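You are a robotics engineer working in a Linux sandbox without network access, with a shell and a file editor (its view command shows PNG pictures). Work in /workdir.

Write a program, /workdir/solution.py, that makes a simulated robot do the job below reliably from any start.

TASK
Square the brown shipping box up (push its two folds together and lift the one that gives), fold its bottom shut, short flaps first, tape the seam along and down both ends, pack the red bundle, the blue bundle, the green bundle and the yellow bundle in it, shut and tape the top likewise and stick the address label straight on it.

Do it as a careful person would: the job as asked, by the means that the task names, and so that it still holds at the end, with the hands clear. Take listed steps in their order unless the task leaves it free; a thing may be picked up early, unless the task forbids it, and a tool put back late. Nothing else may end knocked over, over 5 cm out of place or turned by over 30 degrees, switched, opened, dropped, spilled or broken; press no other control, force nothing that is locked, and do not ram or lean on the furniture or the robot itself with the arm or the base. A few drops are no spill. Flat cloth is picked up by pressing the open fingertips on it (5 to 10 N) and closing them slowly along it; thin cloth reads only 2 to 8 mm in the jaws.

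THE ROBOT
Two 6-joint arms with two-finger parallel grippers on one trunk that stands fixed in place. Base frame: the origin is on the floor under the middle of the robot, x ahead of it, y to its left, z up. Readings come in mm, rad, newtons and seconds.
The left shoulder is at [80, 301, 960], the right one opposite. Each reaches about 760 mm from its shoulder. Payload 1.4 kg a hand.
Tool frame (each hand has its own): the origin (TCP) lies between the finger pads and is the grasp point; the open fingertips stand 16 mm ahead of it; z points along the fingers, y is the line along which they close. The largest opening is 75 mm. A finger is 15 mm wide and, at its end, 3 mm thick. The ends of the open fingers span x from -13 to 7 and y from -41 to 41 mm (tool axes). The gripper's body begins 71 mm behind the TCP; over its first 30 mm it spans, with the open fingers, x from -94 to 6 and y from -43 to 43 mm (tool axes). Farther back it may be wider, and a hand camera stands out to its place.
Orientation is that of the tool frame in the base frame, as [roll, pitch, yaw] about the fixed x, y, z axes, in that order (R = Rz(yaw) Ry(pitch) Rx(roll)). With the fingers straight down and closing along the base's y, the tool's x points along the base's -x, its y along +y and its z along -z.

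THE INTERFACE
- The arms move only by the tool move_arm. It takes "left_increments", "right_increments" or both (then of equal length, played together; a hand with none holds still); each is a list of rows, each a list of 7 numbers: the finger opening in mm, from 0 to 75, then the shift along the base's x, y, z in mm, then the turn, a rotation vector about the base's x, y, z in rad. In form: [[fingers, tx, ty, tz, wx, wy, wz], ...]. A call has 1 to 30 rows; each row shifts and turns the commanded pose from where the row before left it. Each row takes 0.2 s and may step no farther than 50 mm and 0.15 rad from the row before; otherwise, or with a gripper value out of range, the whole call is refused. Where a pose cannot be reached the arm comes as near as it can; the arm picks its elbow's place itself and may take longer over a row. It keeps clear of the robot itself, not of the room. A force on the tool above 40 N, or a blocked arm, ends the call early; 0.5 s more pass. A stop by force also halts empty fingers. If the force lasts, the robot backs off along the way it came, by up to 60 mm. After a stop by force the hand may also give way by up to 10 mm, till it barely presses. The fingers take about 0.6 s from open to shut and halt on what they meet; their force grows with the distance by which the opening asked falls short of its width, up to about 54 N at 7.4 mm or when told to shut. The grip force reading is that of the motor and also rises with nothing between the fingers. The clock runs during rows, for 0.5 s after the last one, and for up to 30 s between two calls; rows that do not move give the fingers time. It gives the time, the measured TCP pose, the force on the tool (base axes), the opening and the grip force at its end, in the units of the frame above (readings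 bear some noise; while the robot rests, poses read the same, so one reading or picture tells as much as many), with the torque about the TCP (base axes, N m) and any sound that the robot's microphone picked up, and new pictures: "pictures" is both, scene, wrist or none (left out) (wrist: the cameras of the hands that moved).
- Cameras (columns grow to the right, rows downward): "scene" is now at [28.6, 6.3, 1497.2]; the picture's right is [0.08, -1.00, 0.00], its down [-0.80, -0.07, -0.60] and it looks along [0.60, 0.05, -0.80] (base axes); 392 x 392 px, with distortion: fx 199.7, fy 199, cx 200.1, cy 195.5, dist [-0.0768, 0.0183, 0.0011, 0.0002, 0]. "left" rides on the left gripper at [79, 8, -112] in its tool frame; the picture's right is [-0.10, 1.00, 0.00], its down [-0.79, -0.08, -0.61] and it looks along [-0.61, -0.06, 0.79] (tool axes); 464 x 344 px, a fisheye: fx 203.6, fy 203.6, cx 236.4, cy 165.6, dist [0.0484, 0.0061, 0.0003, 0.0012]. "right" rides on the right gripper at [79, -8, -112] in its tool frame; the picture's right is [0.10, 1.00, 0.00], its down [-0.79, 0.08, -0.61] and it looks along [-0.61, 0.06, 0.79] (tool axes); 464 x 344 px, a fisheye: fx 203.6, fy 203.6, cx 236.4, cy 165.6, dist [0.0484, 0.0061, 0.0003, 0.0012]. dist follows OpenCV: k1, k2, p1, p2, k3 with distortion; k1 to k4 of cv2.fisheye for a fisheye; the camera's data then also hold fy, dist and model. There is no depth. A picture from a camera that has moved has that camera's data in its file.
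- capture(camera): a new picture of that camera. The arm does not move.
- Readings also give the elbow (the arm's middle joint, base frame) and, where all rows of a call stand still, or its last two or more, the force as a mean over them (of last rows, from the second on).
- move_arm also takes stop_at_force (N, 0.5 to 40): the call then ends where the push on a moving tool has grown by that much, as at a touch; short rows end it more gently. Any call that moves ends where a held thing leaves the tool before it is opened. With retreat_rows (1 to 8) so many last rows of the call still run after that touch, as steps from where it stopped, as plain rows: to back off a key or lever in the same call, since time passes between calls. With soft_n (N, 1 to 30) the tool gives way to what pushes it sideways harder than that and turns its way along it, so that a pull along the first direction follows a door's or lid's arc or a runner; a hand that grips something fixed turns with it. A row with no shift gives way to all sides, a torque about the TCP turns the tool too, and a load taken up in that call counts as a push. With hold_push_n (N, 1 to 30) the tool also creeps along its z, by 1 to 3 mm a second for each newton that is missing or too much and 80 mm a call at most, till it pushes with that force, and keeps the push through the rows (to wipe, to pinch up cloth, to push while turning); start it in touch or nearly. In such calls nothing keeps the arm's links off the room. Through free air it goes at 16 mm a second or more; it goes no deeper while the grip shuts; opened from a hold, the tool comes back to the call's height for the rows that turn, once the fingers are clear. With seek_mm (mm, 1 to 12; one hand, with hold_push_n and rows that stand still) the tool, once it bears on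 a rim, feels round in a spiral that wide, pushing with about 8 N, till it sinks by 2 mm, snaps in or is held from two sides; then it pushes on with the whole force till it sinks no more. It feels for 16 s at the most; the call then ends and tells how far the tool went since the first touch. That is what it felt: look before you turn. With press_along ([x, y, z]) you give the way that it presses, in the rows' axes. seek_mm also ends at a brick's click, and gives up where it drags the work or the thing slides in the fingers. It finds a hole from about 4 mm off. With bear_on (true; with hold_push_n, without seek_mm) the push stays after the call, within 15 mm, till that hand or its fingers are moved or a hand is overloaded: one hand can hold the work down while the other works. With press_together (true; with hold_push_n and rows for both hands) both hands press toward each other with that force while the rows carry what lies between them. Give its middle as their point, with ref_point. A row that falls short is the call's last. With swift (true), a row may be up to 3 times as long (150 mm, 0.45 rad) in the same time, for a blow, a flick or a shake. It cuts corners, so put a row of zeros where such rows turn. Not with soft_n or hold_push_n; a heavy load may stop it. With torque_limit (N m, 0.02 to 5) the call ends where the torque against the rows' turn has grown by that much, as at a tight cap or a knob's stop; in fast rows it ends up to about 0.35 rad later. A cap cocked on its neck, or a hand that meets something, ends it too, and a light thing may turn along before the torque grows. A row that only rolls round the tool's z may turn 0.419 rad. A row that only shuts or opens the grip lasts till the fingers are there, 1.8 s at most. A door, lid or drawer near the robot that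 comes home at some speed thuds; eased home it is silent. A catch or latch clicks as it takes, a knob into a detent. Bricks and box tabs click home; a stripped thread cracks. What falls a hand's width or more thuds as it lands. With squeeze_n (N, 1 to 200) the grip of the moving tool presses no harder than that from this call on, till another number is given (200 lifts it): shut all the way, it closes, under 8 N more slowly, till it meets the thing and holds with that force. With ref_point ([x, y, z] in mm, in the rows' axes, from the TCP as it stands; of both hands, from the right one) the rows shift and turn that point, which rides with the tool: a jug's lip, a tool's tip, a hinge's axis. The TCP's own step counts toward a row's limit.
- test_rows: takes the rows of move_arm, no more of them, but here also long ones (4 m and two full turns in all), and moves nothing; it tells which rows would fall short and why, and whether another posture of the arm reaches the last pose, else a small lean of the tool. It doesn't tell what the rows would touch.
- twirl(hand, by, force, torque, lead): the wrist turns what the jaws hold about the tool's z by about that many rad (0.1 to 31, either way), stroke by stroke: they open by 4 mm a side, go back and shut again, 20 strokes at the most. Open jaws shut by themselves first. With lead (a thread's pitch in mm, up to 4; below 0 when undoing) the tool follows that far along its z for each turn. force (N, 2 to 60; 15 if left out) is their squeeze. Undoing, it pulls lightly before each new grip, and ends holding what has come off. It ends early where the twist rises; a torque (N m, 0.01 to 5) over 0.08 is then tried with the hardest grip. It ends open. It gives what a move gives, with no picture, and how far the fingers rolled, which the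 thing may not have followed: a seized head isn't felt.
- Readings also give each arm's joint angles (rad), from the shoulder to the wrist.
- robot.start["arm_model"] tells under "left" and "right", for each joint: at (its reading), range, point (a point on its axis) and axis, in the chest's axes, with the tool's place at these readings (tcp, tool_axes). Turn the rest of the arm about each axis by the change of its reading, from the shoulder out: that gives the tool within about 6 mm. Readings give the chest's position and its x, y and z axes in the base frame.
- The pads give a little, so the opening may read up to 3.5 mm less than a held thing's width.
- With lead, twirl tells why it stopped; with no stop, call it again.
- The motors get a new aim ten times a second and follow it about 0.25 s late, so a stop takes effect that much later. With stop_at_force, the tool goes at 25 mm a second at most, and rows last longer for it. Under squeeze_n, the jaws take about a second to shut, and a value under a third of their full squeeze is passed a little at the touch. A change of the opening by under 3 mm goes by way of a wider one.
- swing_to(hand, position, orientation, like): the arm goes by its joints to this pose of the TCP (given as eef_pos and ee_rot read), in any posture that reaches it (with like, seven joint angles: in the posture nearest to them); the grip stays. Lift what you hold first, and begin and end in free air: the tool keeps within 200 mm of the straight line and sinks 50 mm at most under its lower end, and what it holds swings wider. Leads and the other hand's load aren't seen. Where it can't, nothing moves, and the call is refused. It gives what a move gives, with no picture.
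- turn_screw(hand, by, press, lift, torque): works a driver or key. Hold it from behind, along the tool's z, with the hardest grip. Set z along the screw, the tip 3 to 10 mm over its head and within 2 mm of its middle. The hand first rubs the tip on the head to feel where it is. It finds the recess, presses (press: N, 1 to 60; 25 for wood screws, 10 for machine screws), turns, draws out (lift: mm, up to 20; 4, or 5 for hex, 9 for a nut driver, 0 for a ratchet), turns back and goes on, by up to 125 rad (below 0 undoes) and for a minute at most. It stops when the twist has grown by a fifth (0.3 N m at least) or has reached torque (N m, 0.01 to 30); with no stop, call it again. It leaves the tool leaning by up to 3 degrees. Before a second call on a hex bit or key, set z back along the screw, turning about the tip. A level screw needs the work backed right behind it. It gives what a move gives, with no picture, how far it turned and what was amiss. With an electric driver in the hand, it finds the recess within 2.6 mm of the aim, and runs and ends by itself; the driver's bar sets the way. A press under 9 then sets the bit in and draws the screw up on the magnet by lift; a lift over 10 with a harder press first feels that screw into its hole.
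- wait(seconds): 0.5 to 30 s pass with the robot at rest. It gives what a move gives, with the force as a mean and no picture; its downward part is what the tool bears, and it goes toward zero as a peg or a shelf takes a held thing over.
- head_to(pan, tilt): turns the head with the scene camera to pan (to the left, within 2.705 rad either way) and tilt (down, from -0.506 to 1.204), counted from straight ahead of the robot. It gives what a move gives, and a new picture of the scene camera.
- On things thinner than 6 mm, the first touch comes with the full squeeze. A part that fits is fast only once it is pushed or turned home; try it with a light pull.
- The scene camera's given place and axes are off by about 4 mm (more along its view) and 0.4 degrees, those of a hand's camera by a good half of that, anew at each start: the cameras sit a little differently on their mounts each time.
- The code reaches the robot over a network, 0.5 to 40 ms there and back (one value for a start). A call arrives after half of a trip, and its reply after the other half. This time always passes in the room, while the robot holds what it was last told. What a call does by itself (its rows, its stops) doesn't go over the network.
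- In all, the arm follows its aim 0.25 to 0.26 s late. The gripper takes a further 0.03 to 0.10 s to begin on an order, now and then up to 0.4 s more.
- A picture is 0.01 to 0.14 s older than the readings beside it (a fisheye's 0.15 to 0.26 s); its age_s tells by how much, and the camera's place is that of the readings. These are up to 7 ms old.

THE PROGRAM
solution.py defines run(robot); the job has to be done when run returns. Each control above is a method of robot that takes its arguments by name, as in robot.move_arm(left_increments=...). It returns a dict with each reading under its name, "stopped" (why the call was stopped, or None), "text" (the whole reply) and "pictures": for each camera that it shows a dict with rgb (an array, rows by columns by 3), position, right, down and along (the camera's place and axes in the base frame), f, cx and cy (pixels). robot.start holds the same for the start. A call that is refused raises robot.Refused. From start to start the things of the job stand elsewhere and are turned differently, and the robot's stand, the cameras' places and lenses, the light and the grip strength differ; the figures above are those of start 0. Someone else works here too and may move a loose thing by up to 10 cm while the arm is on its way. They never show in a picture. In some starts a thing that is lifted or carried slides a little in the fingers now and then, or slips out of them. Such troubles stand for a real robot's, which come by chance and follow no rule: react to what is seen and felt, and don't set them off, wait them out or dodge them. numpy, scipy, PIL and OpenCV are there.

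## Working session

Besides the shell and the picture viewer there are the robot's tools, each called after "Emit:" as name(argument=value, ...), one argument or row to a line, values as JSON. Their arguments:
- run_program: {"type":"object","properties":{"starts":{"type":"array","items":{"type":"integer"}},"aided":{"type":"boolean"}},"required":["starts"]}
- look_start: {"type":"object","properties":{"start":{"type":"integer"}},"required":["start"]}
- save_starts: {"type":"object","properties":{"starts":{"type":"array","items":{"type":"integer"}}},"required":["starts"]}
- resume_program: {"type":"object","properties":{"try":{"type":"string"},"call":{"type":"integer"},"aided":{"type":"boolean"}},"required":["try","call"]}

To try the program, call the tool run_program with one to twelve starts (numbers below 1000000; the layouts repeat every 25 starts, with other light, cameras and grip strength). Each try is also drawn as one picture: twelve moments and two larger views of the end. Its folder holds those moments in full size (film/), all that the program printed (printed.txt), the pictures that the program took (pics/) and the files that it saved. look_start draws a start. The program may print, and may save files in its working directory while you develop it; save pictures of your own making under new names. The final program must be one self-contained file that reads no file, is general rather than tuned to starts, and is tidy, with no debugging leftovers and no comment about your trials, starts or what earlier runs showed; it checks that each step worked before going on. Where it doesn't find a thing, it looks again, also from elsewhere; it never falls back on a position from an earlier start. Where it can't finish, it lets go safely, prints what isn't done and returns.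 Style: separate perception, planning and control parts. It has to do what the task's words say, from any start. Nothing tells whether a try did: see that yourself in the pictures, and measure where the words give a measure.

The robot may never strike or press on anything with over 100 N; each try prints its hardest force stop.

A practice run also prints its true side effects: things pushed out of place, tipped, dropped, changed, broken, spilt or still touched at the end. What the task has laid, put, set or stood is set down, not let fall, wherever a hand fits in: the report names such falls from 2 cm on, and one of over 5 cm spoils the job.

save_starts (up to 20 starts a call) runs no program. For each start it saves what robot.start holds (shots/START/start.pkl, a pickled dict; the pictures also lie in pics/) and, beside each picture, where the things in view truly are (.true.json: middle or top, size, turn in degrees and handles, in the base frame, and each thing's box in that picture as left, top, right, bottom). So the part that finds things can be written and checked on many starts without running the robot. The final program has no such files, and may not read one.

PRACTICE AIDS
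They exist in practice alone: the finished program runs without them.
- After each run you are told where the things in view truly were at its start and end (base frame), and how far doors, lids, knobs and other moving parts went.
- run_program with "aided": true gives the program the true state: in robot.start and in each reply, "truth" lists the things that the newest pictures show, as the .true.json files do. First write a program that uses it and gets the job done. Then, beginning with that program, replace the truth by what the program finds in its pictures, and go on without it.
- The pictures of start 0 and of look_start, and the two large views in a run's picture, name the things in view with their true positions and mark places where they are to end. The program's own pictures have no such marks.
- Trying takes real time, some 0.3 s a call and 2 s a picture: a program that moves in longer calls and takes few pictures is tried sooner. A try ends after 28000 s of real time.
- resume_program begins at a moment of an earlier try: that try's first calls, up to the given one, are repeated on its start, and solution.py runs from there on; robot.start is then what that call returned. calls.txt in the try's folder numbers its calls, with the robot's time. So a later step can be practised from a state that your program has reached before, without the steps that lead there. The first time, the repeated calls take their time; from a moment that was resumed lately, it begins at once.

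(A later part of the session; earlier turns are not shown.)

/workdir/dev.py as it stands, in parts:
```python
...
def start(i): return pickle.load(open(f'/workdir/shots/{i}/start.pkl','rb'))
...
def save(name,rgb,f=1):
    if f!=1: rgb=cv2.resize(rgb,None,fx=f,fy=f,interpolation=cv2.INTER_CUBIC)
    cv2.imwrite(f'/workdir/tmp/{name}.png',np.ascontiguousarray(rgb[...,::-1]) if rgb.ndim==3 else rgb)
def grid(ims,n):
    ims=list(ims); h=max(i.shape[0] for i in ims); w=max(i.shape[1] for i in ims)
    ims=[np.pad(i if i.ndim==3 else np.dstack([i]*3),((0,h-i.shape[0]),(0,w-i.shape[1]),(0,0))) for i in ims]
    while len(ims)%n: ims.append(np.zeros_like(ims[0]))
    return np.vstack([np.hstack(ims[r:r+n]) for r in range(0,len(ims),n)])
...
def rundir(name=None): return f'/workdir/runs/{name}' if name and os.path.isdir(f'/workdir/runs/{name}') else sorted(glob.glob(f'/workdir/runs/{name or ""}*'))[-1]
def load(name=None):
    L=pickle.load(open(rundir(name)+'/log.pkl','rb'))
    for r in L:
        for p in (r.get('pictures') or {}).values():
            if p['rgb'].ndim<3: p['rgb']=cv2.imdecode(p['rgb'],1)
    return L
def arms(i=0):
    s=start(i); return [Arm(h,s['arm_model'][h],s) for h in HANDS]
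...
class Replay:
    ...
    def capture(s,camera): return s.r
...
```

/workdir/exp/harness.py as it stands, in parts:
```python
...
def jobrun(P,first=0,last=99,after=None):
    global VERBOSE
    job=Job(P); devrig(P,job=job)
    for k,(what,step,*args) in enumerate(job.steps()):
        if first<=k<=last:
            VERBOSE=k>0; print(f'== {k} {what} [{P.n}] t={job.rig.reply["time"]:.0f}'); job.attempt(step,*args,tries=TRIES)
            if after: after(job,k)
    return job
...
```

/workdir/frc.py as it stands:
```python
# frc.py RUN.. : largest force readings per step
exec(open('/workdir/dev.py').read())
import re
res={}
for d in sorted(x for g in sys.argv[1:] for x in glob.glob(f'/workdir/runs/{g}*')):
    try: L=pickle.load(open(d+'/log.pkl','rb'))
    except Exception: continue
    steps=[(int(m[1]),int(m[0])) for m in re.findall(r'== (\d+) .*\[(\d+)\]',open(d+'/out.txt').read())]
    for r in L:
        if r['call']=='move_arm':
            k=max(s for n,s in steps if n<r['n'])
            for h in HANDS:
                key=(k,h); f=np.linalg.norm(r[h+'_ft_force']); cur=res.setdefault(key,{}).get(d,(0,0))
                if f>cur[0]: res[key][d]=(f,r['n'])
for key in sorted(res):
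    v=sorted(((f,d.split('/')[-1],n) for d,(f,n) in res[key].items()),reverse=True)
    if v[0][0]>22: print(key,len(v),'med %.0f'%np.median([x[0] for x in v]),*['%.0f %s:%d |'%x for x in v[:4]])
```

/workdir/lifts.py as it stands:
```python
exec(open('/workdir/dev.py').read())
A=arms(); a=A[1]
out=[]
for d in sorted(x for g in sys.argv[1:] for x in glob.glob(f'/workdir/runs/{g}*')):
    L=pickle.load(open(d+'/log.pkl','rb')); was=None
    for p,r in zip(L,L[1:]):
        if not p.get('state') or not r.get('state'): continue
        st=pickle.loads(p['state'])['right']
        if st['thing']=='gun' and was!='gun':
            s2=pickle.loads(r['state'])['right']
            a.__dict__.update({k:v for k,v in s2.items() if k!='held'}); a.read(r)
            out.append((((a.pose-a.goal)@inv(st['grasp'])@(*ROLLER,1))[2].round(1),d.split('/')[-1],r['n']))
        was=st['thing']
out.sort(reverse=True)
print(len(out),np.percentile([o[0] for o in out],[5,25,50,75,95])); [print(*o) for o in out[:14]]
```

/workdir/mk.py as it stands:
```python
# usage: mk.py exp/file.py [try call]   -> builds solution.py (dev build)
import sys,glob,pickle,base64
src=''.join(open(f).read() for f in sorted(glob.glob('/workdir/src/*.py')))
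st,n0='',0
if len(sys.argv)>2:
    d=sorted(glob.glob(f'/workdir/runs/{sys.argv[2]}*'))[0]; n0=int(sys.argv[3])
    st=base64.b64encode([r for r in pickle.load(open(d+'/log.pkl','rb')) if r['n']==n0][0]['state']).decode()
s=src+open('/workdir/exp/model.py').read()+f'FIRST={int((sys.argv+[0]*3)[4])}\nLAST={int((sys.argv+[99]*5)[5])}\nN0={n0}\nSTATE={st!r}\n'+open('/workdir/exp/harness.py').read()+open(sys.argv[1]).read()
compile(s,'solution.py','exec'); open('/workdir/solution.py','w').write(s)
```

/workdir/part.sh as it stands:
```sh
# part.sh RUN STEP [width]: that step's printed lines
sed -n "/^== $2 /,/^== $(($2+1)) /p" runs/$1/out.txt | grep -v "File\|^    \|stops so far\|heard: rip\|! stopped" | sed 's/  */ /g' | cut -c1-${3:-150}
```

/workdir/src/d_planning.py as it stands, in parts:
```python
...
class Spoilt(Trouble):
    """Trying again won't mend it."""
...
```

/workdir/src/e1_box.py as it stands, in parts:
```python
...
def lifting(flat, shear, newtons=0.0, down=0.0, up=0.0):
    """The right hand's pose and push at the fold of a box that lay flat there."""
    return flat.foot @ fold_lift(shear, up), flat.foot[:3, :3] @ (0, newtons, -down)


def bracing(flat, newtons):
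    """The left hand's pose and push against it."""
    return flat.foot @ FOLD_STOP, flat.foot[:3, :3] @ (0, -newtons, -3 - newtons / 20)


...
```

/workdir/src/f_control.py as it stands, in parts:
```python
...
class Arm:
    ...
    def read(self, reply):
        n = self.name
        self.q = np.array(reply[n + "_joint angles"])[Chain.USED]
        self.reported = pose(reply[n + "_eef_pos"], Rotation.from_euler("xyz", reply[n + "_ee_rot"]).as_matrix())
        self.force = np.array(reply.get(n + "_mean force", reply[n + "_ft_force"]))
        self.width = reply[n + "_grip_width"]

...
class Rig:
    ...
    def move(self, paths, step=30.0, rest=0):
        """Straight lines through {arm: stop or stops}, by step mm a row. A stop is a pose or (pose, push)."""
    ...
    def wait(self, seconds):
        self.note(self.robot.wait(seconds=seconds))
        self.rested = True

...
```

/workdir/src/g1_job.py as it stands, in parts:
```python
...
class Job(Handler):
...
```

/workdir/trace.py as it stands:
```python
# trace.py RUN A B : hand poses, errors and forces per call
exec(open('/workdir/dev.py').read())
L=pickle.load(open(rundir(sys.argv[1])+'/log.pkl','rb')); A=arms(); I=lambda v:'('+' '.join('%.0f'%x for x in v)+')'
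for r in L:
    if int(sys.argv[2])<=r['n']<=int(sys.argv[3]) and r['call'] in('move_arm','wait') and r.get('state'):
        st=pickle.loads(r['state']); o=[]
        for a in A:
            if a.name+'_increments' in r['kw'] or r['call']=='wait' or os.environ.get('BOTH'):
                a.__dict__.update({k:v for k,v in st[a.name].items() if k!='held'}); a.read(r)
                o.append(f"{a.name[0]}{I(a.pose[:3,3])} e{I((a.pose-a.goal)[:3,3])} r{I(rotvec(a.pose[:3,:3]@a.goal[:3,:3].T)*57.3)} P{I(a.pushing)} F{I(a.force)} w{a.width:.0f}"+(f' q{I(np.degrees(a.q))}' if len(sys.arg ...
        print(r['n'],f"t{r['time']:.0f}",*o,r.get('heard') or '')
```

```bash
cd /workdir && ls runs/066_start104/pics | tail -30 | tr '\n' ' '; ls runs/066_start104/film; cat > pp.py <<'E'
# pp.py RUN cols scale files.. : montage of saved pictures of a plain run (scene cropped)
exec(open('/workdir/dev.py').read())
import json
d=rundir(sys.argv[1]); ims=[]
for pat in sys.argv[4:]:
    for f in sorted(glob.glob(f'{d}/{pat}')):
        im=cv2.imread(f)[...,::-1].copy()
        if im.shape[0]==im.shape[1]:
            s=im.shape[0]/392; im=cv2.resize(im[int(105*s):int(255*s),int(95*s):int(297*s)],(464,344),interpolation=cv2.INTER_CUBIC)
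        else: im=im[::-1,::-1].copy()
        cv2.putText(im,f.split('/')[-1],(4,14),0,.5,(255,255,0)); ims.append(im)
save('a',grid(ims,int(sys.argv[2])),float(sys.argv[3]))
E
```

```text
044_right.json 044_right.png 063_scene.json 063_scene.png 064_scene.json 064_scene.png 066_scene.json 066_scene.png 068_left.json 068_left.png 084_scene.json 084_scene.png 085_scene.json 085_scene.png 087_scene.json 087_scene.png 100_scene.json 100_scene.png 101_scene.json 101_scene.png 103_scene.json 103_scene.png 119_scene.json 119_scene.png 121_scene.json 121_scene.png 139_scene.json 139_scene.png 142_scene.json 142_scene.png 00_0s.png
01_24s.png
02_44s.png
03_48s.png
04_68s.png
05_79s.png
06_95s.png
07_102s.png
08_121s.png
09_139s.png
10_157s.png
11_174s.png
```

```bash
cd /workdir && python3 pp.py 066_start104 3 1 'pics/103*png' 'film/09*' 'pics/119*png' 'pics/121*png' 'film/10*' 'pics/139*png' 'pics/142*png'
```

```text
(no output)
```

View /workdir/tmp/a.png

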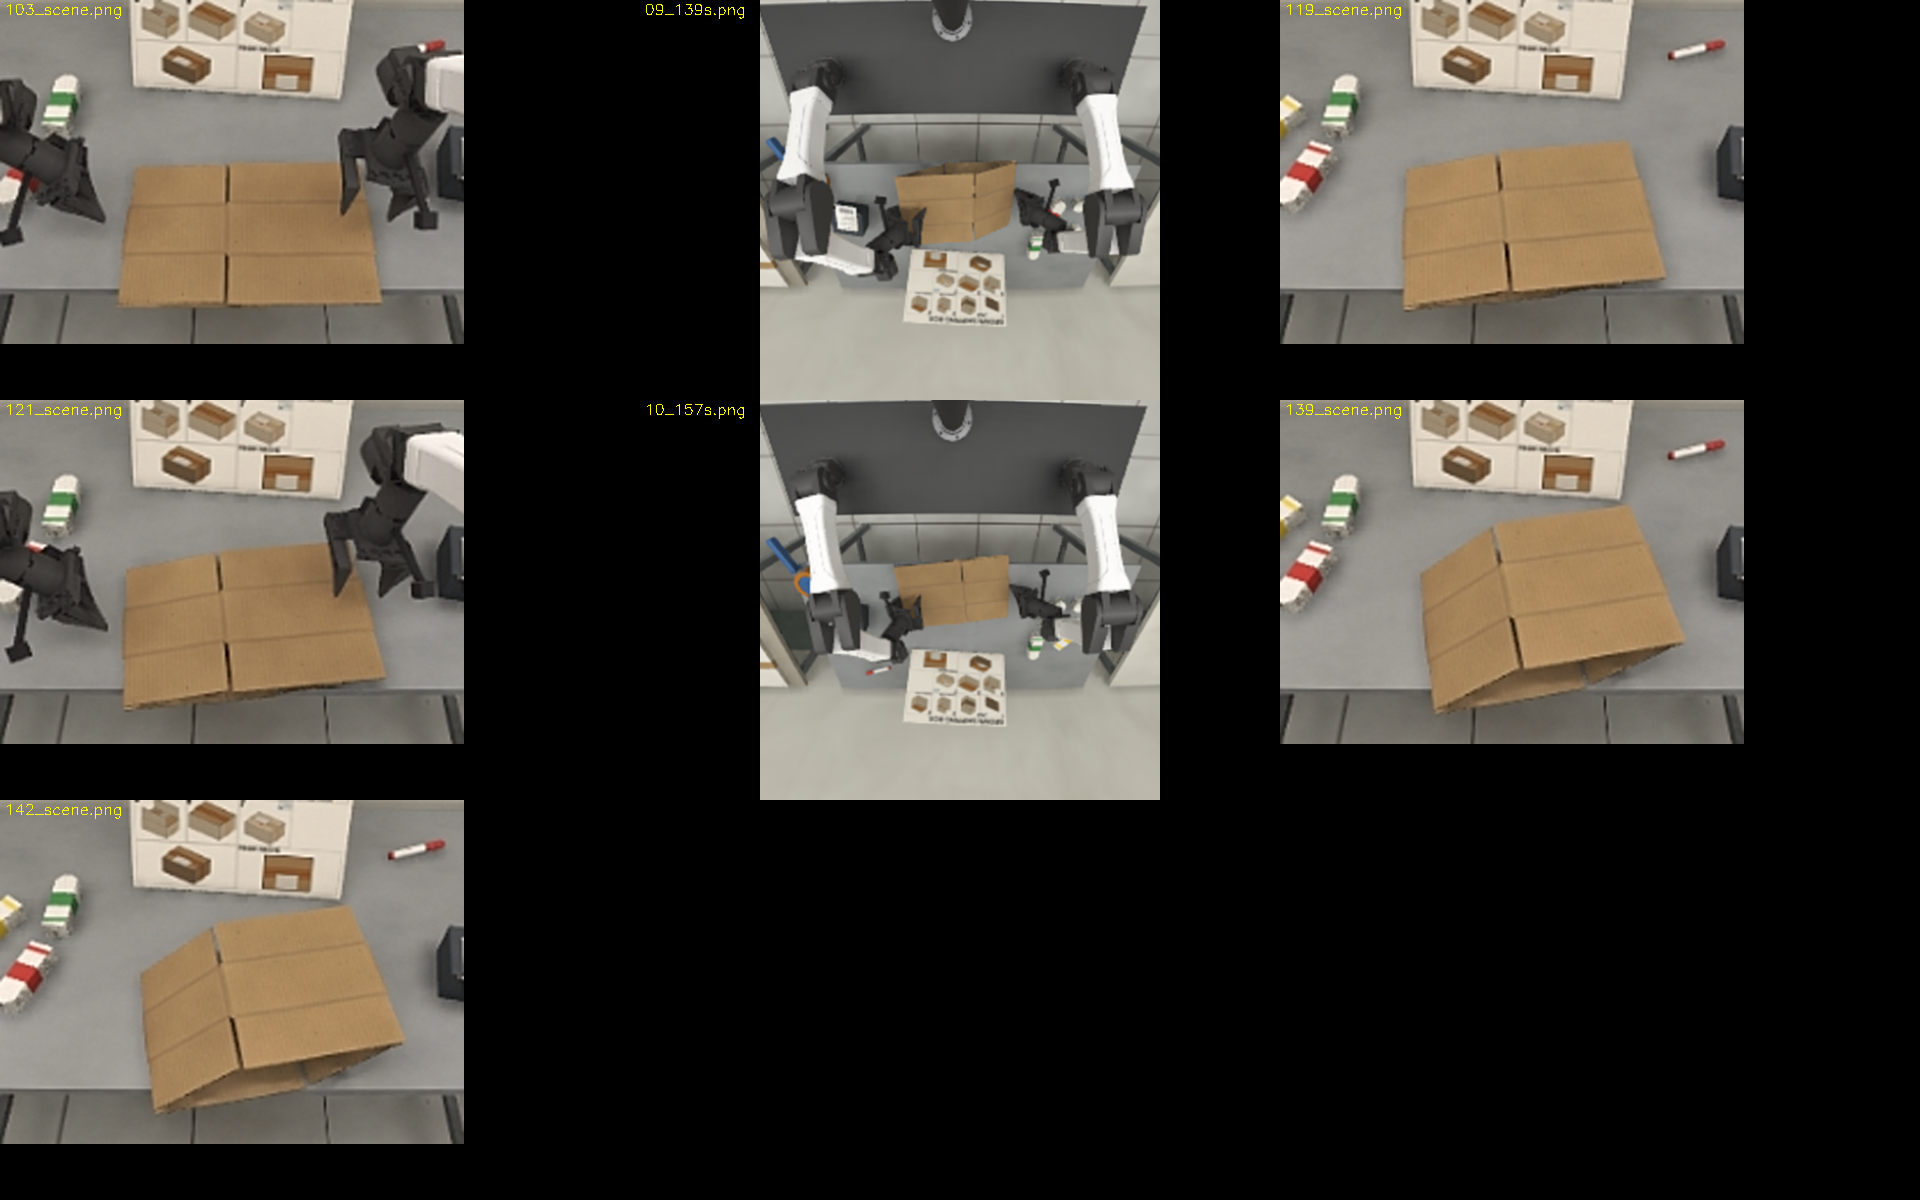

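View /workdir/runs/066_start104/film/11_174s.png

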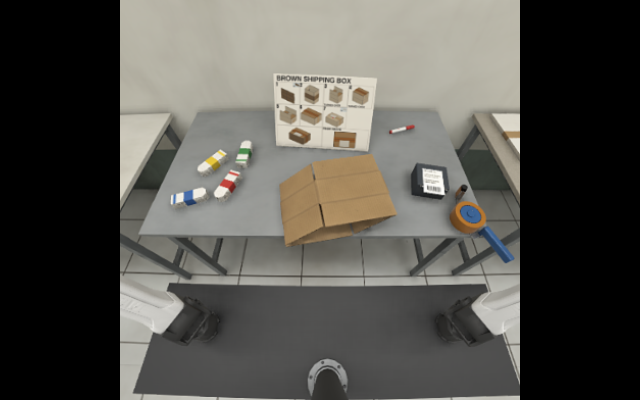

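```bash
cd /workdir && cat > solution.py <<'E'
def run(robot):
    print(robot.start['text'])
E
```

```text
(no output)
```

Emit:
resume_program(
  try="066_start104",
  call=95,
)

```text
start 104: the program ran to its end; ended at 135 s after 0 calls; force stops 0; side effects: ct is still touched; ct right is still touched; ct left is still touched; picture: runs/068_start104/film.png
truly, at the start (base frame, mm): red bundle middle [454.0, 350.0, 757.0], turned 14.0 degrees; brown shipping box inside top [445.0, 159.0, 828.0], turned -88.0 degrees; blue bundle middle [510.0, 534.0, 757.0], turned 108.0 degrees; green bundle middle [744.0, 361.0, 757.0], turned 179.0 degrees; yellow bundle middle [689.0, 492.0, 757.0], turned -36.0 degrees; address label middle [548.0, -399.0, 815.0], turned -100.0 degrees; brown shipping box back bottom flap middle [403.0, -13.0, 752.0], turned to 0.0 degrees (shut 90.0, open 0.0); brown shipping box front bottom flap middle [396.0, 157.0, 742.0], turned to 0.0 degrees (shut 90.0, open 0.0); brown shipping box left bottom flap middle [398.0, 192.0, 749.0], turned to 0.0 degrees (shut 90.0, open 0.0); brown shipping box back wall middle [496.0, -9.0, 752.0], turned to 178.0 degrees (shut 90.0, open 0.0); brown shipping box left wall middle [488.0, 195.0, 749.0], turned to 2.0 degrees (shut 90.0, open 0.0); brown shipping box back top flap middle [590.0, -6.0, 752.0], turned to 0.0 degrees (shut 90.0, open 0.0); brown shipping box left top flap middle [578.0, 199.0, 749.0], turned to 0.0 degrees (shut 90.0, open 0.0); blue tape gun middle [571.0, -214.0, 769.0], turned -1.0 degrees
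truly, at the end (base frame, mm): red bundle middle [567.0, 396.0, 757.0], turned -20.0 degrees; brown shipping box inside top [422.0, 84.0, 828.0], turned -89.0 degrees; blue bundle middle [510.0, 534.0, 757.0], turned 108.0 degrees; green bundle middle [744.0, 361.0, 757.0], turned 179.0 degrees; yellow bundle middle [689.0, 492.0, 757.0], turned -36.0 degrees; address label middle [548.0, -399.0, 815.0], turned -100.0 degrees; brown shipping box right wall middle [472.0, -108.0, 786.0], turned to 31.5 degrees (shut 90.0, open 0.0); brown shipping box back wall middle [471.0, -60.0, 834.0], turned to 148.5 degrees (shut 90.0, open 0.0); brown shipping box left wall middle [466.0, 134.0, 790.0], turned to 31.5 degrees (shut 90.0, open 0.0); brown shipping box right bottom flap middle [382.0, -110.0, 786.0], turned to -0.0 degrees (shut 90.0, open 0.0); brown shipping box back bottom flap middle [377.0, -62.0, 834.0], turned to 0.0 degrees (shut 90.0, open 0.0); brown shipping box left bottom flap middle [376.0, 131.0, 790.0], turned to 0.0 degrees (shut 90.0, open 0.0); brown shipping box left top flap middle [556.0, 136.0, 790.0], turned to 0.0 degrees (shut 90.0, open 0.0); brown shipping box back top flap middle [565.0, -57.0, 834.0], turned to 0.0 degrees (shut 90.0, open 0.0); brown shipping box front bottom flap middle [373.0, 83.0, 742.0], turned to 0.1 degrees (shut 90.0, open 0.0); label feeder middle [574.0, -404.0, 777.0], turned -100.0 degrees
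truly, parts that move: brown shipping box back bottom flap turns from 90 (shut) to 0 (open) degrees: 0 at the start, 0 to 0 on the way, 0 at the end; brown shipping box front bottom flap turns from 90 (shut) to 0 (open) degrees: 0 at the start, 0 to 0.1 on the way, 0.1 at the end; brown shipping box left bottom flap turns from 90 (shut) to 0 (open) degrees: 0 at the start, 0 to 0 on the way, 0 at the end; brown shipping box back wall turns from 90 (shut) to 0 (open) degrees: 178 at the start, 148.5 to 178 on the way, 148.5 at the end; brown shipping box left wall turns from 90 (shut) to 0 (open) degrees: 2 at the start, 2 to 31.5 on the way, 31.5 at the end; brown shipping box back top flap turns from 90 (shut) to 0 (open) degrees: 0 at the start, 0 to 0 on the way, 0 at the end; brown shipping box left top flap turns from 90 (shut) to 0 (open) degrees: 0 at the start, 0 to 0 on the way, 0 at the end; brown shipping box right wall turns from 90 (shut) to 0 (open) degrees: 31.5 at the start, 31.5 to 31.5 on the way, 31.5 at the end
time: 134.5
left_eef_pos: [439.3, 202.2, 755.1]
left_ee_rot: [-2.433, 0.023, -3.099]
left_ft_force: [0.4, 27.6, 2.4]
left_mean force: [0.5, 28.02, 3.29]
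left_wrist_torque: [0.44, -0.04, 0.06]
left_grip_width: 0.1
left_finger_force: 38.6
left_joint angles: [-0.028, 0.895, 0.0, 1.648, 0.565, 0.862, 0.016]
left_elbow: [286.7, 304.7, 1125.6]
right_eef_pos: [450.8, -136.9, 837.5]
right_ee_rot: [2.814, 0.056, -3.061]
right_ft_force: [-1.3, -25.4, 10.1]
right_mean force: [-1.36, -25.81, 6.66]
right_wrist_torque: [-0.34, -0.18, -0.15]
right_grip_width: 75.3
right_finger_force: 1.4
right_joint angles: [0.257, 0.744, 0.0, 1.407, 0.878, 1.257, 0.185]
right_elbow: [253.6, -247.4, 1154.7]
left joints allow a turn about the tool's z of: [2.269, -1.92]
right joints allow a turn about the tool's z of: [1.745, -2.443]
chest position: [-0.3, -0.0, 960.0]
chest axes: [[1.0, 0.0, 0.0002], [0.0, 1.0, 0.0], [-0.0002, 0.0, 1.0]]
head pan, tilt: [-0.002, 0.99]
```

```bash
cd /workdir && cat > tmp/sq.py <<'E'
exec(open('/workdir/dev.py').read())
A=arms(); I=lambda v:'('+' '.join('%3.0f'%x for x in v)+')'
for d in sorted(x for g in sys.argv[1:] for x in glob.glob(f'/workdir/runs/{g}*')):
    L=pickle.load(open(d+'/log.pkl','rb')); o=[]
    for r in L[:200]:
        if r['call']=='move_arm' and r.get('state'):
            st=pickle.loads(r['state'])
            if np.linalg.norm(st['right']['pushing'])>25:
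                for a in A:
                    a.__dict__.update({k:v for k,v in st[a.name].items() if k!='held'}); a.read(r)
                l,a=A
                o.append(f"{r['n']} l{I((l.pose-l.goal)[1:3,3])} r{I((a.pose-a.goal)[1:3,3])} F{I(a.force[1:])} d{np.linalg.norm(a.force-r['right_ft_force']):.0f}")
    print(d.split('/')[-1].ljust(12),' | '.join(o))
E
python3 tmp/sq.py 060 061 063 064
```

```text
060_start25  109 l( -3   3) r( 18   2) F(-29   3) d1 | 110 l( -8   3) r( 16  18) F(-27   4) d1
060_start27  117 l(  1   3) r( 13   3) F(-30   3) d1 | 118 l( -3   2) r( 12  15) F(-28   4) d1
060_start28  78 l( -1   4) r( 15   5) F(-29   3) d0 | 79 l( -5   4) r( 15  16) F(-28   3) d1
060_start29  96 l(-12   2) r( 10   3) F(-29   2) d1 | 97 l(-12   2) r( 15  20) F(-27   4) d1
060_start30  118 l( -1   6) r( 13   4) F(-30   2) d1 | 119 l( -5   6) r( 11  17) F(-28   4) d1
060_start31  115 l( -3   4) r( 18   2) F(-28   3) d1 | 116 l( -6   3) r( 18  17) F(-25   4) d1
060_start32  95 l( -4   1) r( 14   4) F(-29   3) d1 | 96 l( -7   1) r( 15  18) F(-27   3) d0
060_start33  125 l( -1   4) r( 15   1) F(-29   4) d2 | 126 l( -6   4) r( 14  18) F(-27   4) d1
060_start34  98 l( -4   2) r( 18   3) F(-28   2) d1 | 99 l( -6   2) r( 19  20) F(-26   4) d1
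060_start35  95 l( -2   2) r( 17   3) F(-29   3) d1 | 96 l( -7   2) r( 16  19) F(-27   4) d1
060_start36  96 l( -5   3) r( 16   1) F(-28   3) d1 | 97 l( -7   3) r( 16  16) F(-26   3) d1
060_start37  95 l( -2   5) r( 16   4) F(-29   2) d0 | 96 l( -5   4) r( 17  18) F(-26   3) d2
061_start26  80 l( -6   2) r( 17   4) F(-29   2) d3 | 81 l( -9   2) r( 19  25) F(-26   4) d1
061_start38  79 l( -3   3) r( 18   7) F(-27   3) d1 | 80 l( -9   3) r( 14  16) F(-26   3) d2
061_start39  90 l( -4   3) r( 16   4) F(-29   2) d1 | 91 l( -7   3) r( 16  20) F(-27   4) d1
061_start50  110 l( -1   4) r( 17   3) F(-29   3) d1 | 111 l( -7   4) r( 15  17) F(-27   4) d2
061_start52  142 l( -1   3) r( 13   4) F(-30   3) d1 | 143 l( -6   3) r( 13  20) F(-28   4) d1
061_start53  75 l( -2   4) r( 16   4) F(-30   3) d1 | 76 l( -5   4) r( 15  14) F(-28   3) d1
061_start54  103 l( -5   2) r( 19   4) F(-29   2) d2 | 104 l( -9   2) r( 19  20) F(-25   3) d2
061_start55  113 l(  0   6) r( 13   4) F(-30   3) d1 | 114 l( -5   7) r( 11  18) F(-28   4) d1
061_start56  135 l( -2   3) r( 17   3) F(-28   3) d1 | 136 l( -6   3) r( 16  15) F(-26   3) d1
061_start57  94 l( -4   2) r( 14   2) F(-29   2) d1 | 95 l( -8   2) r( 14  16) F(-26   4) d1
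061_start58  151 l( -3   4) r( 11   0) F(-29   2) d1 | 152 l( -7   4) r( 13  18) F(-26   4) d1
061_start59  96 l( -4   2) r( 17   3) F(-28   2) d1 | 97 l( -6   2) r( 20  21) F(-26   4) d1
063_start51  100 l( -6   3) r( 15   4) F(-30   1) d1 | 101 l( -7   3) r( 18  20) F(-27   4) d1
063_start60  97 l( -7   2) r( 14   1) F(-29   2) d1 | 98 l( -8   2) r( 16  16) F(-26   4) d2
063_start61  100 l( -2   3) r( 18   2) F(-28   3) d2 | 101 l( -6   3) r( 20  20) F(-26   4) d1
063_start62  109 l( -2   5) r( 17   2) F(-29   1) d1 | 110 l( -6   5) r( 18  21) F(-26   4) d1
063_start63  80 l( -3   3) r( 17   4) F(-28   1) d1 | 97 l( -3   4) r( 17   5) F(-28   1) d1 | 98 l( -7   4) r( 18  21) F(-26   4) d1
063_start64  94 l( -3   4) r( 19   6) F(-29   2) d1 | 95 l( -7   4) r( 17  18) F(-26   3) d2
063_start75  136 l( -1   3) r( 20   4) F(-28   3) d1 | 137 l( -6   3) r( 19  18) F(-27   4) d1
063_start76  98 l( -4   3) r( 18   4) F(-29   2) d1 | 99 l( -6   2) r( 19  18) F(-26   4) d1
063_start77  125 l( -2   3) r(  7   4) F(-26   1) d0 | 126 l( -4   3) r( 11  24) F(-24   8) d0
063_start78  80 l( -2   4) r( 16   7) F(-29   1) d1 | 81 l( -5   4) r( 15  16) F(-27   3) d1
064_start51  114 l( -4   3) r( 17   5) F(-30   2) d0 | 115 l( -8   3) r( 18  23) F(-27   4) d2
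064_start60  101 l( -4   2) r( 17   3) F(-29   2) d1 | 102 l( -7   2) r( 17  17) F(-26   3) d0
064_start77  113 l( -2   2) r(  9   3) F(-29   4) d1 | 114 l( -5   2) r(  9  11) F(-28   3) d1
064_start79  97 l( -5   2) r( 16   6) F(-30   3) d2 | 98 l( -6   2) r( 19  24) F(-26   4) d1
064_start80  116 l(  0   6) r( 14   4) F(-30   2) d1 | 117 l( -5   6) r( 11  16) F(-27   3) d2
064_start81  122 l( -3   2) r( 17   2) F(-27   3) d0 | 123 l( -7   2) r( 18  17) F(-26   3) d1
064_start82  113 l( -4   1) r( 17   3) F(-28   3) d0 | 114 l( -8   1) r( 15  15) F(-26   3) d0
064_start83  125 l( -1   4) r( 16   2) F(-29   4) d1 | 126 l( -6   4) r( 14  17) F(-28   4) d1
064_start84  96 l( -8   2) r( 14   1) F(-29   2) d1 | 97 l( -9   2) r( 17  20) F(-26   4) d0
064_start85  94 l( -3   2) r( 16   3) F(-29   2) d1 | 95 l( -8   2) r( 15  19) F(-26   4) d1
064_start86  151 l( -4   2) r( 19   3) F(-28   2) d1 | 152 l( -8   2) r( 20  24) F(-25   5) d1
064_start87  96 l( -1   4) r( 17   3) F(-29   1) d1 | 97 l( -5   4) r( 18  22) F(-26   4) d2
```

```bash
cd /workdir && grep -n swing_to runs/066_start101/calls.txt; sed -n 195,222p runs/066_start101/calls.txt | tr '\n' ';'; ls runs/066_start101/pics/*.png | xargs -n1 basename | awk -F_ '$1>205 && $1<260' | tr '\n' ' '
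```

```text
217:217 341.1 s swing_to
218:218 341.8 s swing_to
195 302.3 s move_arm;196 307.5 s move_arm;197 308.6 s move_arm;198 309.7 s move_arm;199 312.3 s move_arm;200 313.2 s move_arm;201 315.4 s move_arm;202 316.7 s move_arm;203 316.7 s capture;204 320.6 s move_arm;205 320.6 s capture;206 326.9 s move_arm;207 326.9 s capture;208 327.9 s wait;209 327.9 s capture;210 329.5 s move_arm;211 331.0 s move_arm;212 333.0 s move_arm;213 334.9 s move_arm;214 337.6 s move_arm;215 339.0 s move_arm;216 340.3 s move_arm;217 341.1 s swing_to;218 341.8 s swing_to;219 347.4 s move_arm;220 347.4 s capture;221 347.5 s capture;222 347.6 s capture;207_scene.png 209_right.png 226_scene.png 228_scene.png 230_scene.png 232_right.png 244_scene.png 245_scene.png 246_scene.png 247_scene.png 248_scene.png 250_scene.png 252_right.png 255_scene.png 257_right.png 259_scene.png 
```

```bash
cd /workdir && python3 pp.py 066_start101 3 1 'pics/228*png' 'pics/230*png' 'pics/244*png'; sh part.sh 067_start101 5; sh part.sh 067_start101 1
```

```text
== 5 taping the bottom [178] t=278
[180] see1 box [446 65] -25 moved5 tilt90
[182] see1 box [442 66] -25 moved4 tilt90
[190] see2 gun [ 573 -506] 15 moved6 err[-8 5 1] 
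[206] see1 gun NOT FOUND 
[208] see1 gun [321 -93] -33 moved5 
[212] see2 gun [318 -94] -32 moved3 err[-6 8 1] 
[220] see1 box [442 65] -26 moved1 err[-4 6 1] kb53 fb52 ft2 lb91 lw88 rb91 tilt90
[222] see1 box [445 68] -27 moved4 err[-2 9 0] kb53 fb52 ft2 lb91 lw88 rb91 tilt90
[226] see1 box [444 71] -26 moved3 err[-4 8 1] kb90 kt2 fb88 lb91 lw88 tilt90
 [249] ! heard: snap
[260] see1 box [445 70] -26 moved1 tilt90
[262] t=444.8 5: box[405.0, -12.0, 876.0] yaw-27.0 tilt90
END call 262 real 670 cpu 43
== 1 making room [31] t=44
[32] see1 box [492 147] -1 moved1 
[39] see2 gun [ 470 -148] -6 moved3 err[-7 7 0] 
[56] see1 gun [ 580 -506] 16 moved5 
[61] see2 red [443 408] -177 moved1 err[-9 8 1] 
[76] see1 box [492 147] -0 moved1 tilt0
[78] see1 box [493 148] -0 moved2 err[-4 8 1] tilt0
[89] see1 box [463 9] -1 moved9 err[-5 6 0] tilt0
== 2 squaring the box up [89] t=124
```

View /workdir/tmp/a.png

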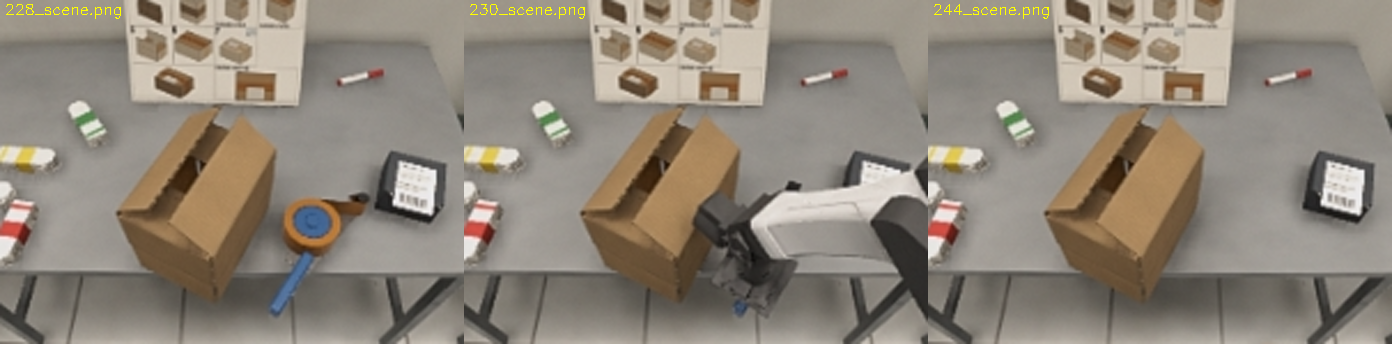

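```bash
cd /workdir && cat > solution.py <<'E'
import sys
def run(robot):
    f=open('out.txt','w')
    def show(r):
        print({k:v for k,v in r.items() if k.startswith(('right_e','right_g','right_ft','stopped','heard','time'))},file=f)
        for t in r.get('truth') or []:
            if 'gun' in t['name']: print(t,file=f)
    show(robot.start)
    for i in range(2):
        show(robot.capture(camera='right')); show(robot.capture(camera='scene')); show(robot.wait(seconds=1))
    f.close()
E
```

```text
(no output)
```

Emit:
resume_program(
  try="066_start101",
  call=214,
  aided=true,
)

```text
start 101: the program ran to its end; ended at 341 s after 6 calls; force stops 0; side effects: ct gun on the floor; picture: runs/069_start101/film.png
truly, at the start (base frame, mm): red bundle middle [452.0, 400.0, 757.0], turned 2.0 degrees; brown shipping box inside top [454.0, 226.0, 828.0], turned -91.0 degrees; blue bundle middle [502.0, 543.0, 757.0], turned 126.0 degrees; green bundle middle [739.0, 366.0, 757.0], turned -144.0 degrees; yellow bundle middle [625.0, 480.0, 757.0], turned 85.0 degrees; address label middle [511.0, -349.0, 815.0], turned -108.0 degrees; brown shipping box back bottom flap middle [402.0, 57.0, 752.0], turned to 0.0 degrees (shut 90.0, open 0.0); brown shipping box left bottom flap middle [409.0, 262.0, 749.0], turned to 0.0 degrees (shut 90.0, open 0.0); brown shipping box front bottom flap middle [404.0, 227.0, 742.0], turned to 0.0 degrees (shut 90.0, open 0.0); brown shipping box left wall middle [499.0, 260.0, 749.0], turned to 2.0 degrees (shut 90.0, open 0.0); brown shipping box back wall middle [496.0, 55.0, 752.0], turned to 178.0 degrees (shut 90.0, open 0.0); brown shipping box left top flap middle [589.0, 259.0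, 749.0], turned to 0.0 degrees (shut 90.0, open 0.0); brown shipping box back top flap middle [590.0, 54.0, 752.0], turned to 0.0 degrees (shut 90.0, open 0.0); blue tape gun middle [565.0, -145.0, 769.0], turned -6.0 degrees
truly, at the end (base frame, mm): brown shipping box middle [404.0, -13.0, 876.0], turned -25.0 degrees; red bundle middle [435.0, 455.0, 757.0], turned -8.0 degrees; brown shipping box inside top [442.0, 65.0, 921.0], turned -25.0 degrees; blue bundle middle [502.0, 543.0, 757.0], turned 126.0 degrees; green bundle middle [739.0, 366.0, 757.0], turned -144.0 degrees; yellow bundle middle [625.0, 480.0, 757.0], turned 85.0 degrees; address label middle [511.0, -349.0, 815.0], turned -108.0 degrees; brown shipping box front bottom flap middle [419.0, 18.0, 954.0], turned to 51.8 degrees (shut 90.0, open 0.0); brown shipping box right bottom flap middle [516.0, 32.0, 923.0], turned to 90.2 degrees (shut 90.0, open 0.0); brown shipping box left bottom flap middle [373.0, 96.0, 923.0], turned to 90.8 degrees (shut 90.0, open 0.0); brown shipping box front top flap middle [405.0, -12.0, 783.0], turned to 2.0 degrees (shut 90.0, open 0.0); brown shipping box right wall middle [555.0, 12.0, 876.0], turned to 87.7 degrees (shut 90.0, open 0.0); brown shipping box back bottom flap middle [470.0, 110.0, 953.0], turned to 53.0 degrees (shut 90.0, open 0.0); brown shipping box left wall middle [334.0, 116.0, 876.0], turned to 87.7 degrees (shut 90.0, open 0.0); brown shipping box back wall middle [485.0, 141.0, 876.0], turned to 92.3 degrees (shut 90.0, open 0.0); brown shipping box right top flap middle [555.0, 12.0, 787.0], turned to -0.0 degrees (shut 90.0, open 0.0)
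truly, parts that move: brown shipping box back bottom flap turns from 90 (shut) to 0 (open) degrees: 0 at the start, 0 to 90.3 on the way, 53 at the end; brown shipping box left bottom flap turns from 90 (shut) to 0 (open) degrees: 0 at the start, 0 to 154 on the way, 90.8 at the end; brown shipping box front bottom flap turns from 90 (shut) to 0 (open) degrees: 0 at the start, 0 to 90.3 on the way, 51.8 at the end; brown shipping box left wall turns from 90 (shut) to 0 (open) degrees: 2 at the start, 2 to 135 on the way, 87.7 at the end; brown shipping box back wall turns from 90 (shut) to 0 (open) degrees: 178 at the start, 45 to 178 on the way, 92.3 at the end; brown shipping box left top flap turns from 90 (shut) to 0 (open) degrees: 0 at the start, 0 to 0.5 on the way, 0.5 at the end; brown shipping box back top flap turns from 90 (shut) to 0 (open) degrees: 0 at the start, -0.7 to 1.4 on the way, -0.7 at the end; brown shipping box right bottom flap turns from 90 (shut) to 0 (open) degrees: 90.2 at the start, 90.2 to 90.2 on the way, 90.2 at the end
```

```bash
cd /workdir && cat runs/069*/out.txt | cut -c1-420;  python3 pp.py 069_start101 4 0.8 'pics/*png'
```

```text
{'stopped': 'stopped in row 9 (right hand): the held thing left the tool; the commanded pose is now the measured one', 'time': 337.6, 'right_eef_pos': [409.3, -69.8, 972.5], 'right_ee_rot': [-2.75, -0.03, -0.925], 'right_ft_force': [2.0, 1.6, 1.1], 'right_grip_width': 0.0, 'right_elbow': [120.6, -253.6, 1219.8], 'heard': 'thud, thud', 'stopped in row 9 (right hand)': 'the held thing left the tool; the commanded pose 
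{'stopped': None}
{'stopped': None}
{'stopped': None, 'time': 339.2, 'right_eef_pos': [405.8, -74.6, 969.7], 'right_ee_rot': [-2.78, -0.061, -0.899], 'right_ft_force': [2.2, 1.6, 0.3], 'right_grip_width': 0.0, 'right_elbow': [119.2, -249.4, 1218.3]}
{'stopped': None}
{'stopped': None}
{'stopped': None, 'time': 340.8, 'right_eef_pos': [405.7, -74.7, 969.5], 'right_ee_rot': [-2.78, -0.061, -0.899], 'right_ft_force': [0.4, 0.8, 0.8], 'right_grip_width': 0.0, 'right_elbow': [119.2, -249.4, 1218.3]}
```

View /workdir/tmp/a.png

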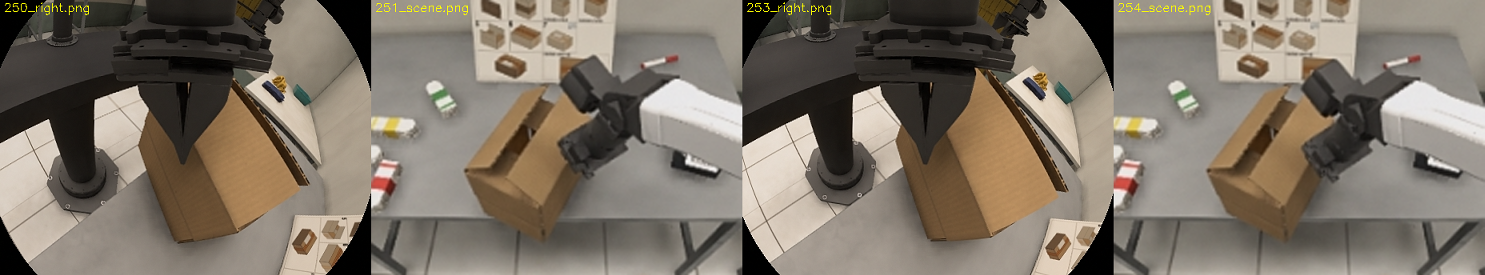

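```bash
cd /workdir && python3 lifts.py 060 061 063 064 065 067; python3 trace.py 064_start86 257 263; python3 trace.py 065_start31 38 42;  python3 trace.py 063_start60 190 195; python3 trace.py 064_start60 629 634
```

```text
226 [-4.92 -1.98 -0.6   0.67  2.35]
31.3 064_start60 632
16.3 063_start77 45
15.9 064_start83 42
14.4 061_start55 239
10.3 063_start60 193
8.8 060_start28 633
8.2 061_start38 494
5.2 065_start31 41
3.5 065_start6 40
2.7 060_start34 630
2.6 060_start31 42
2.4 064_start51 290
2.2 061_start39 546
2.1 064_start86 245
258 t393 r(331 -413 821) e(-1 -2 -1) r(0 0 0) P(0 0 0) F(1 -2 -1) w55 
259 t394 r(335 -408 764) e(-2 -2 0) r(0 0 -0) P(0 0 0) F(0 -1 1) w55 
260 t396 r(336 -407 763) e(-1 -1 0) r(0 0 -0) P(0 0 0) F(-1 -0 3) w22 
261 t398 r(335 -416 821) e(3 -5 0) r(-1 -0 0) P(0 0 0) F(1 -0 -4) w22 
262 t403 r(531 -251 1092) e(0 0 0) r(0 0 0) P(0 0 0) F(1 0 1) w0 
263 t405 l(198 559 1000) e(0 0 -0) r(0 0 -0) P(0 0 0) F(-0 -0 -1) w75 r(530 -253 1089) e(-1 -2 -2) r(1 1 -1) P(0 0 0) F(1 -0 0) w14 
38 t60 r(367 -349 829) e(-1 1 -0) r(0 -0 0) P(0 0 0) F(2 -1 -0) w42 
39 t62 r(391 -350 766) e(0 -1 0) r(-0 -0 0) P(0 0 0) F(-3 -0 3) w42 
40 t64 r(390 -350 764) e(1 -1 1) r(-0 -0 0) P(0 0 0) F(-3 -0 4) w22 
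41 t66 r(371 -350 832) e(4 -1 2) r(-1 -1 0) P(0 0 0) F(1 0 -4) w22 
42 t68 r(312 -385 912) e(0 0 0) r(0 0 0) P(0 0 0) F(1 -1 2) w0 
190 t294 r(486 -552 759) e(0 2 -4) r(0 0 0) P(0 0 0) F(1 -1 1) w55 
191 t294 r(485 -552 758) e(-0 3 -5) r(0 0 -0) P(0 0 0) F(2 -2 -0) w55 
192 t296 r(485 -552 757) e(1 2 -5) r(0 0 -0) P(0 0 0) F(2 -2 1) w22 
193 t298 r(487 -556 825) e(8 3 4) r(-0 -2 0) P(0 0 0) F(-1 2 -4) w22 
194 t301 r(560 -451 940) e(0 0 0) r(0 0 0) P(0 0 0) F(-1 1 0) w0 
195 t302 l(199 561 1002) e(0 -0 -0) r(0 -0 -0) P(0 0 0) F(0 0 -0) w75 r(556 -457 934) e(-5 -6 -6) r(1 2 -3) P(0 0 0) F(-3 2 -0) w14 
629 t1002 r(594 -327 761) e(-6 -3 -4) r(-0 1 -0) P(0 0 0) F(-4 -0 0) w55 
630 t1003 r(598 -327 761) e(-2 -3 -4) r(-0 0 -0) P(0 0 0) F(-3 -1 -0) w55 
631 t1005 r(597 -327 760) e(-2 -3 -4) r(-0 0 -0) P(0 0 0) F(-5 -0 1) w22 
632 t1007 r(609 -319 859) e(14 -8 23) r(-1 -5 -1) P(0 0 0) F(2 -0 2) w0 
633 t1008 r(610 -320 861) e(0 0 0) r(0 0 0) P(0 0 0) F(-1 -0 0) w0 
634 t1009 l(200 558 1003) e(0 0 -0) r(0 -0 -0) P(0 0 0) F(-0 -0 -1) w38 r(610 -319 862) e(0 1 1) r(0 -0 0) P(0 0 0) F(-0 -0 -0) w14 
```

```bash
cd /workdir
cat > exp/sq.py <<'E'
def open_folds(self,flat):
    for stop in [(2,0),(2,22),(2,28),(4,28),(6,28),(9,24),(14,17),(22,11),(32,7),(45,4)]:
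        self.rig.move({self.left:bracing(flat,stop[1]),self.right:lifting(flat,*stop)},6,rest=1); PROXY.capture(camera='scene'); a=self.right
        print(stop,PROXY.seen['left wall']['now'],(a.pose-a.goal)[1:3,3],end=' | ')
    print(); raise Spoilt('end')
Job.open_folds=open_folds
def main(P): jobrun(P,0,2)
E
python3 mk.py exp/sq.py
```

```text
(no output)
```

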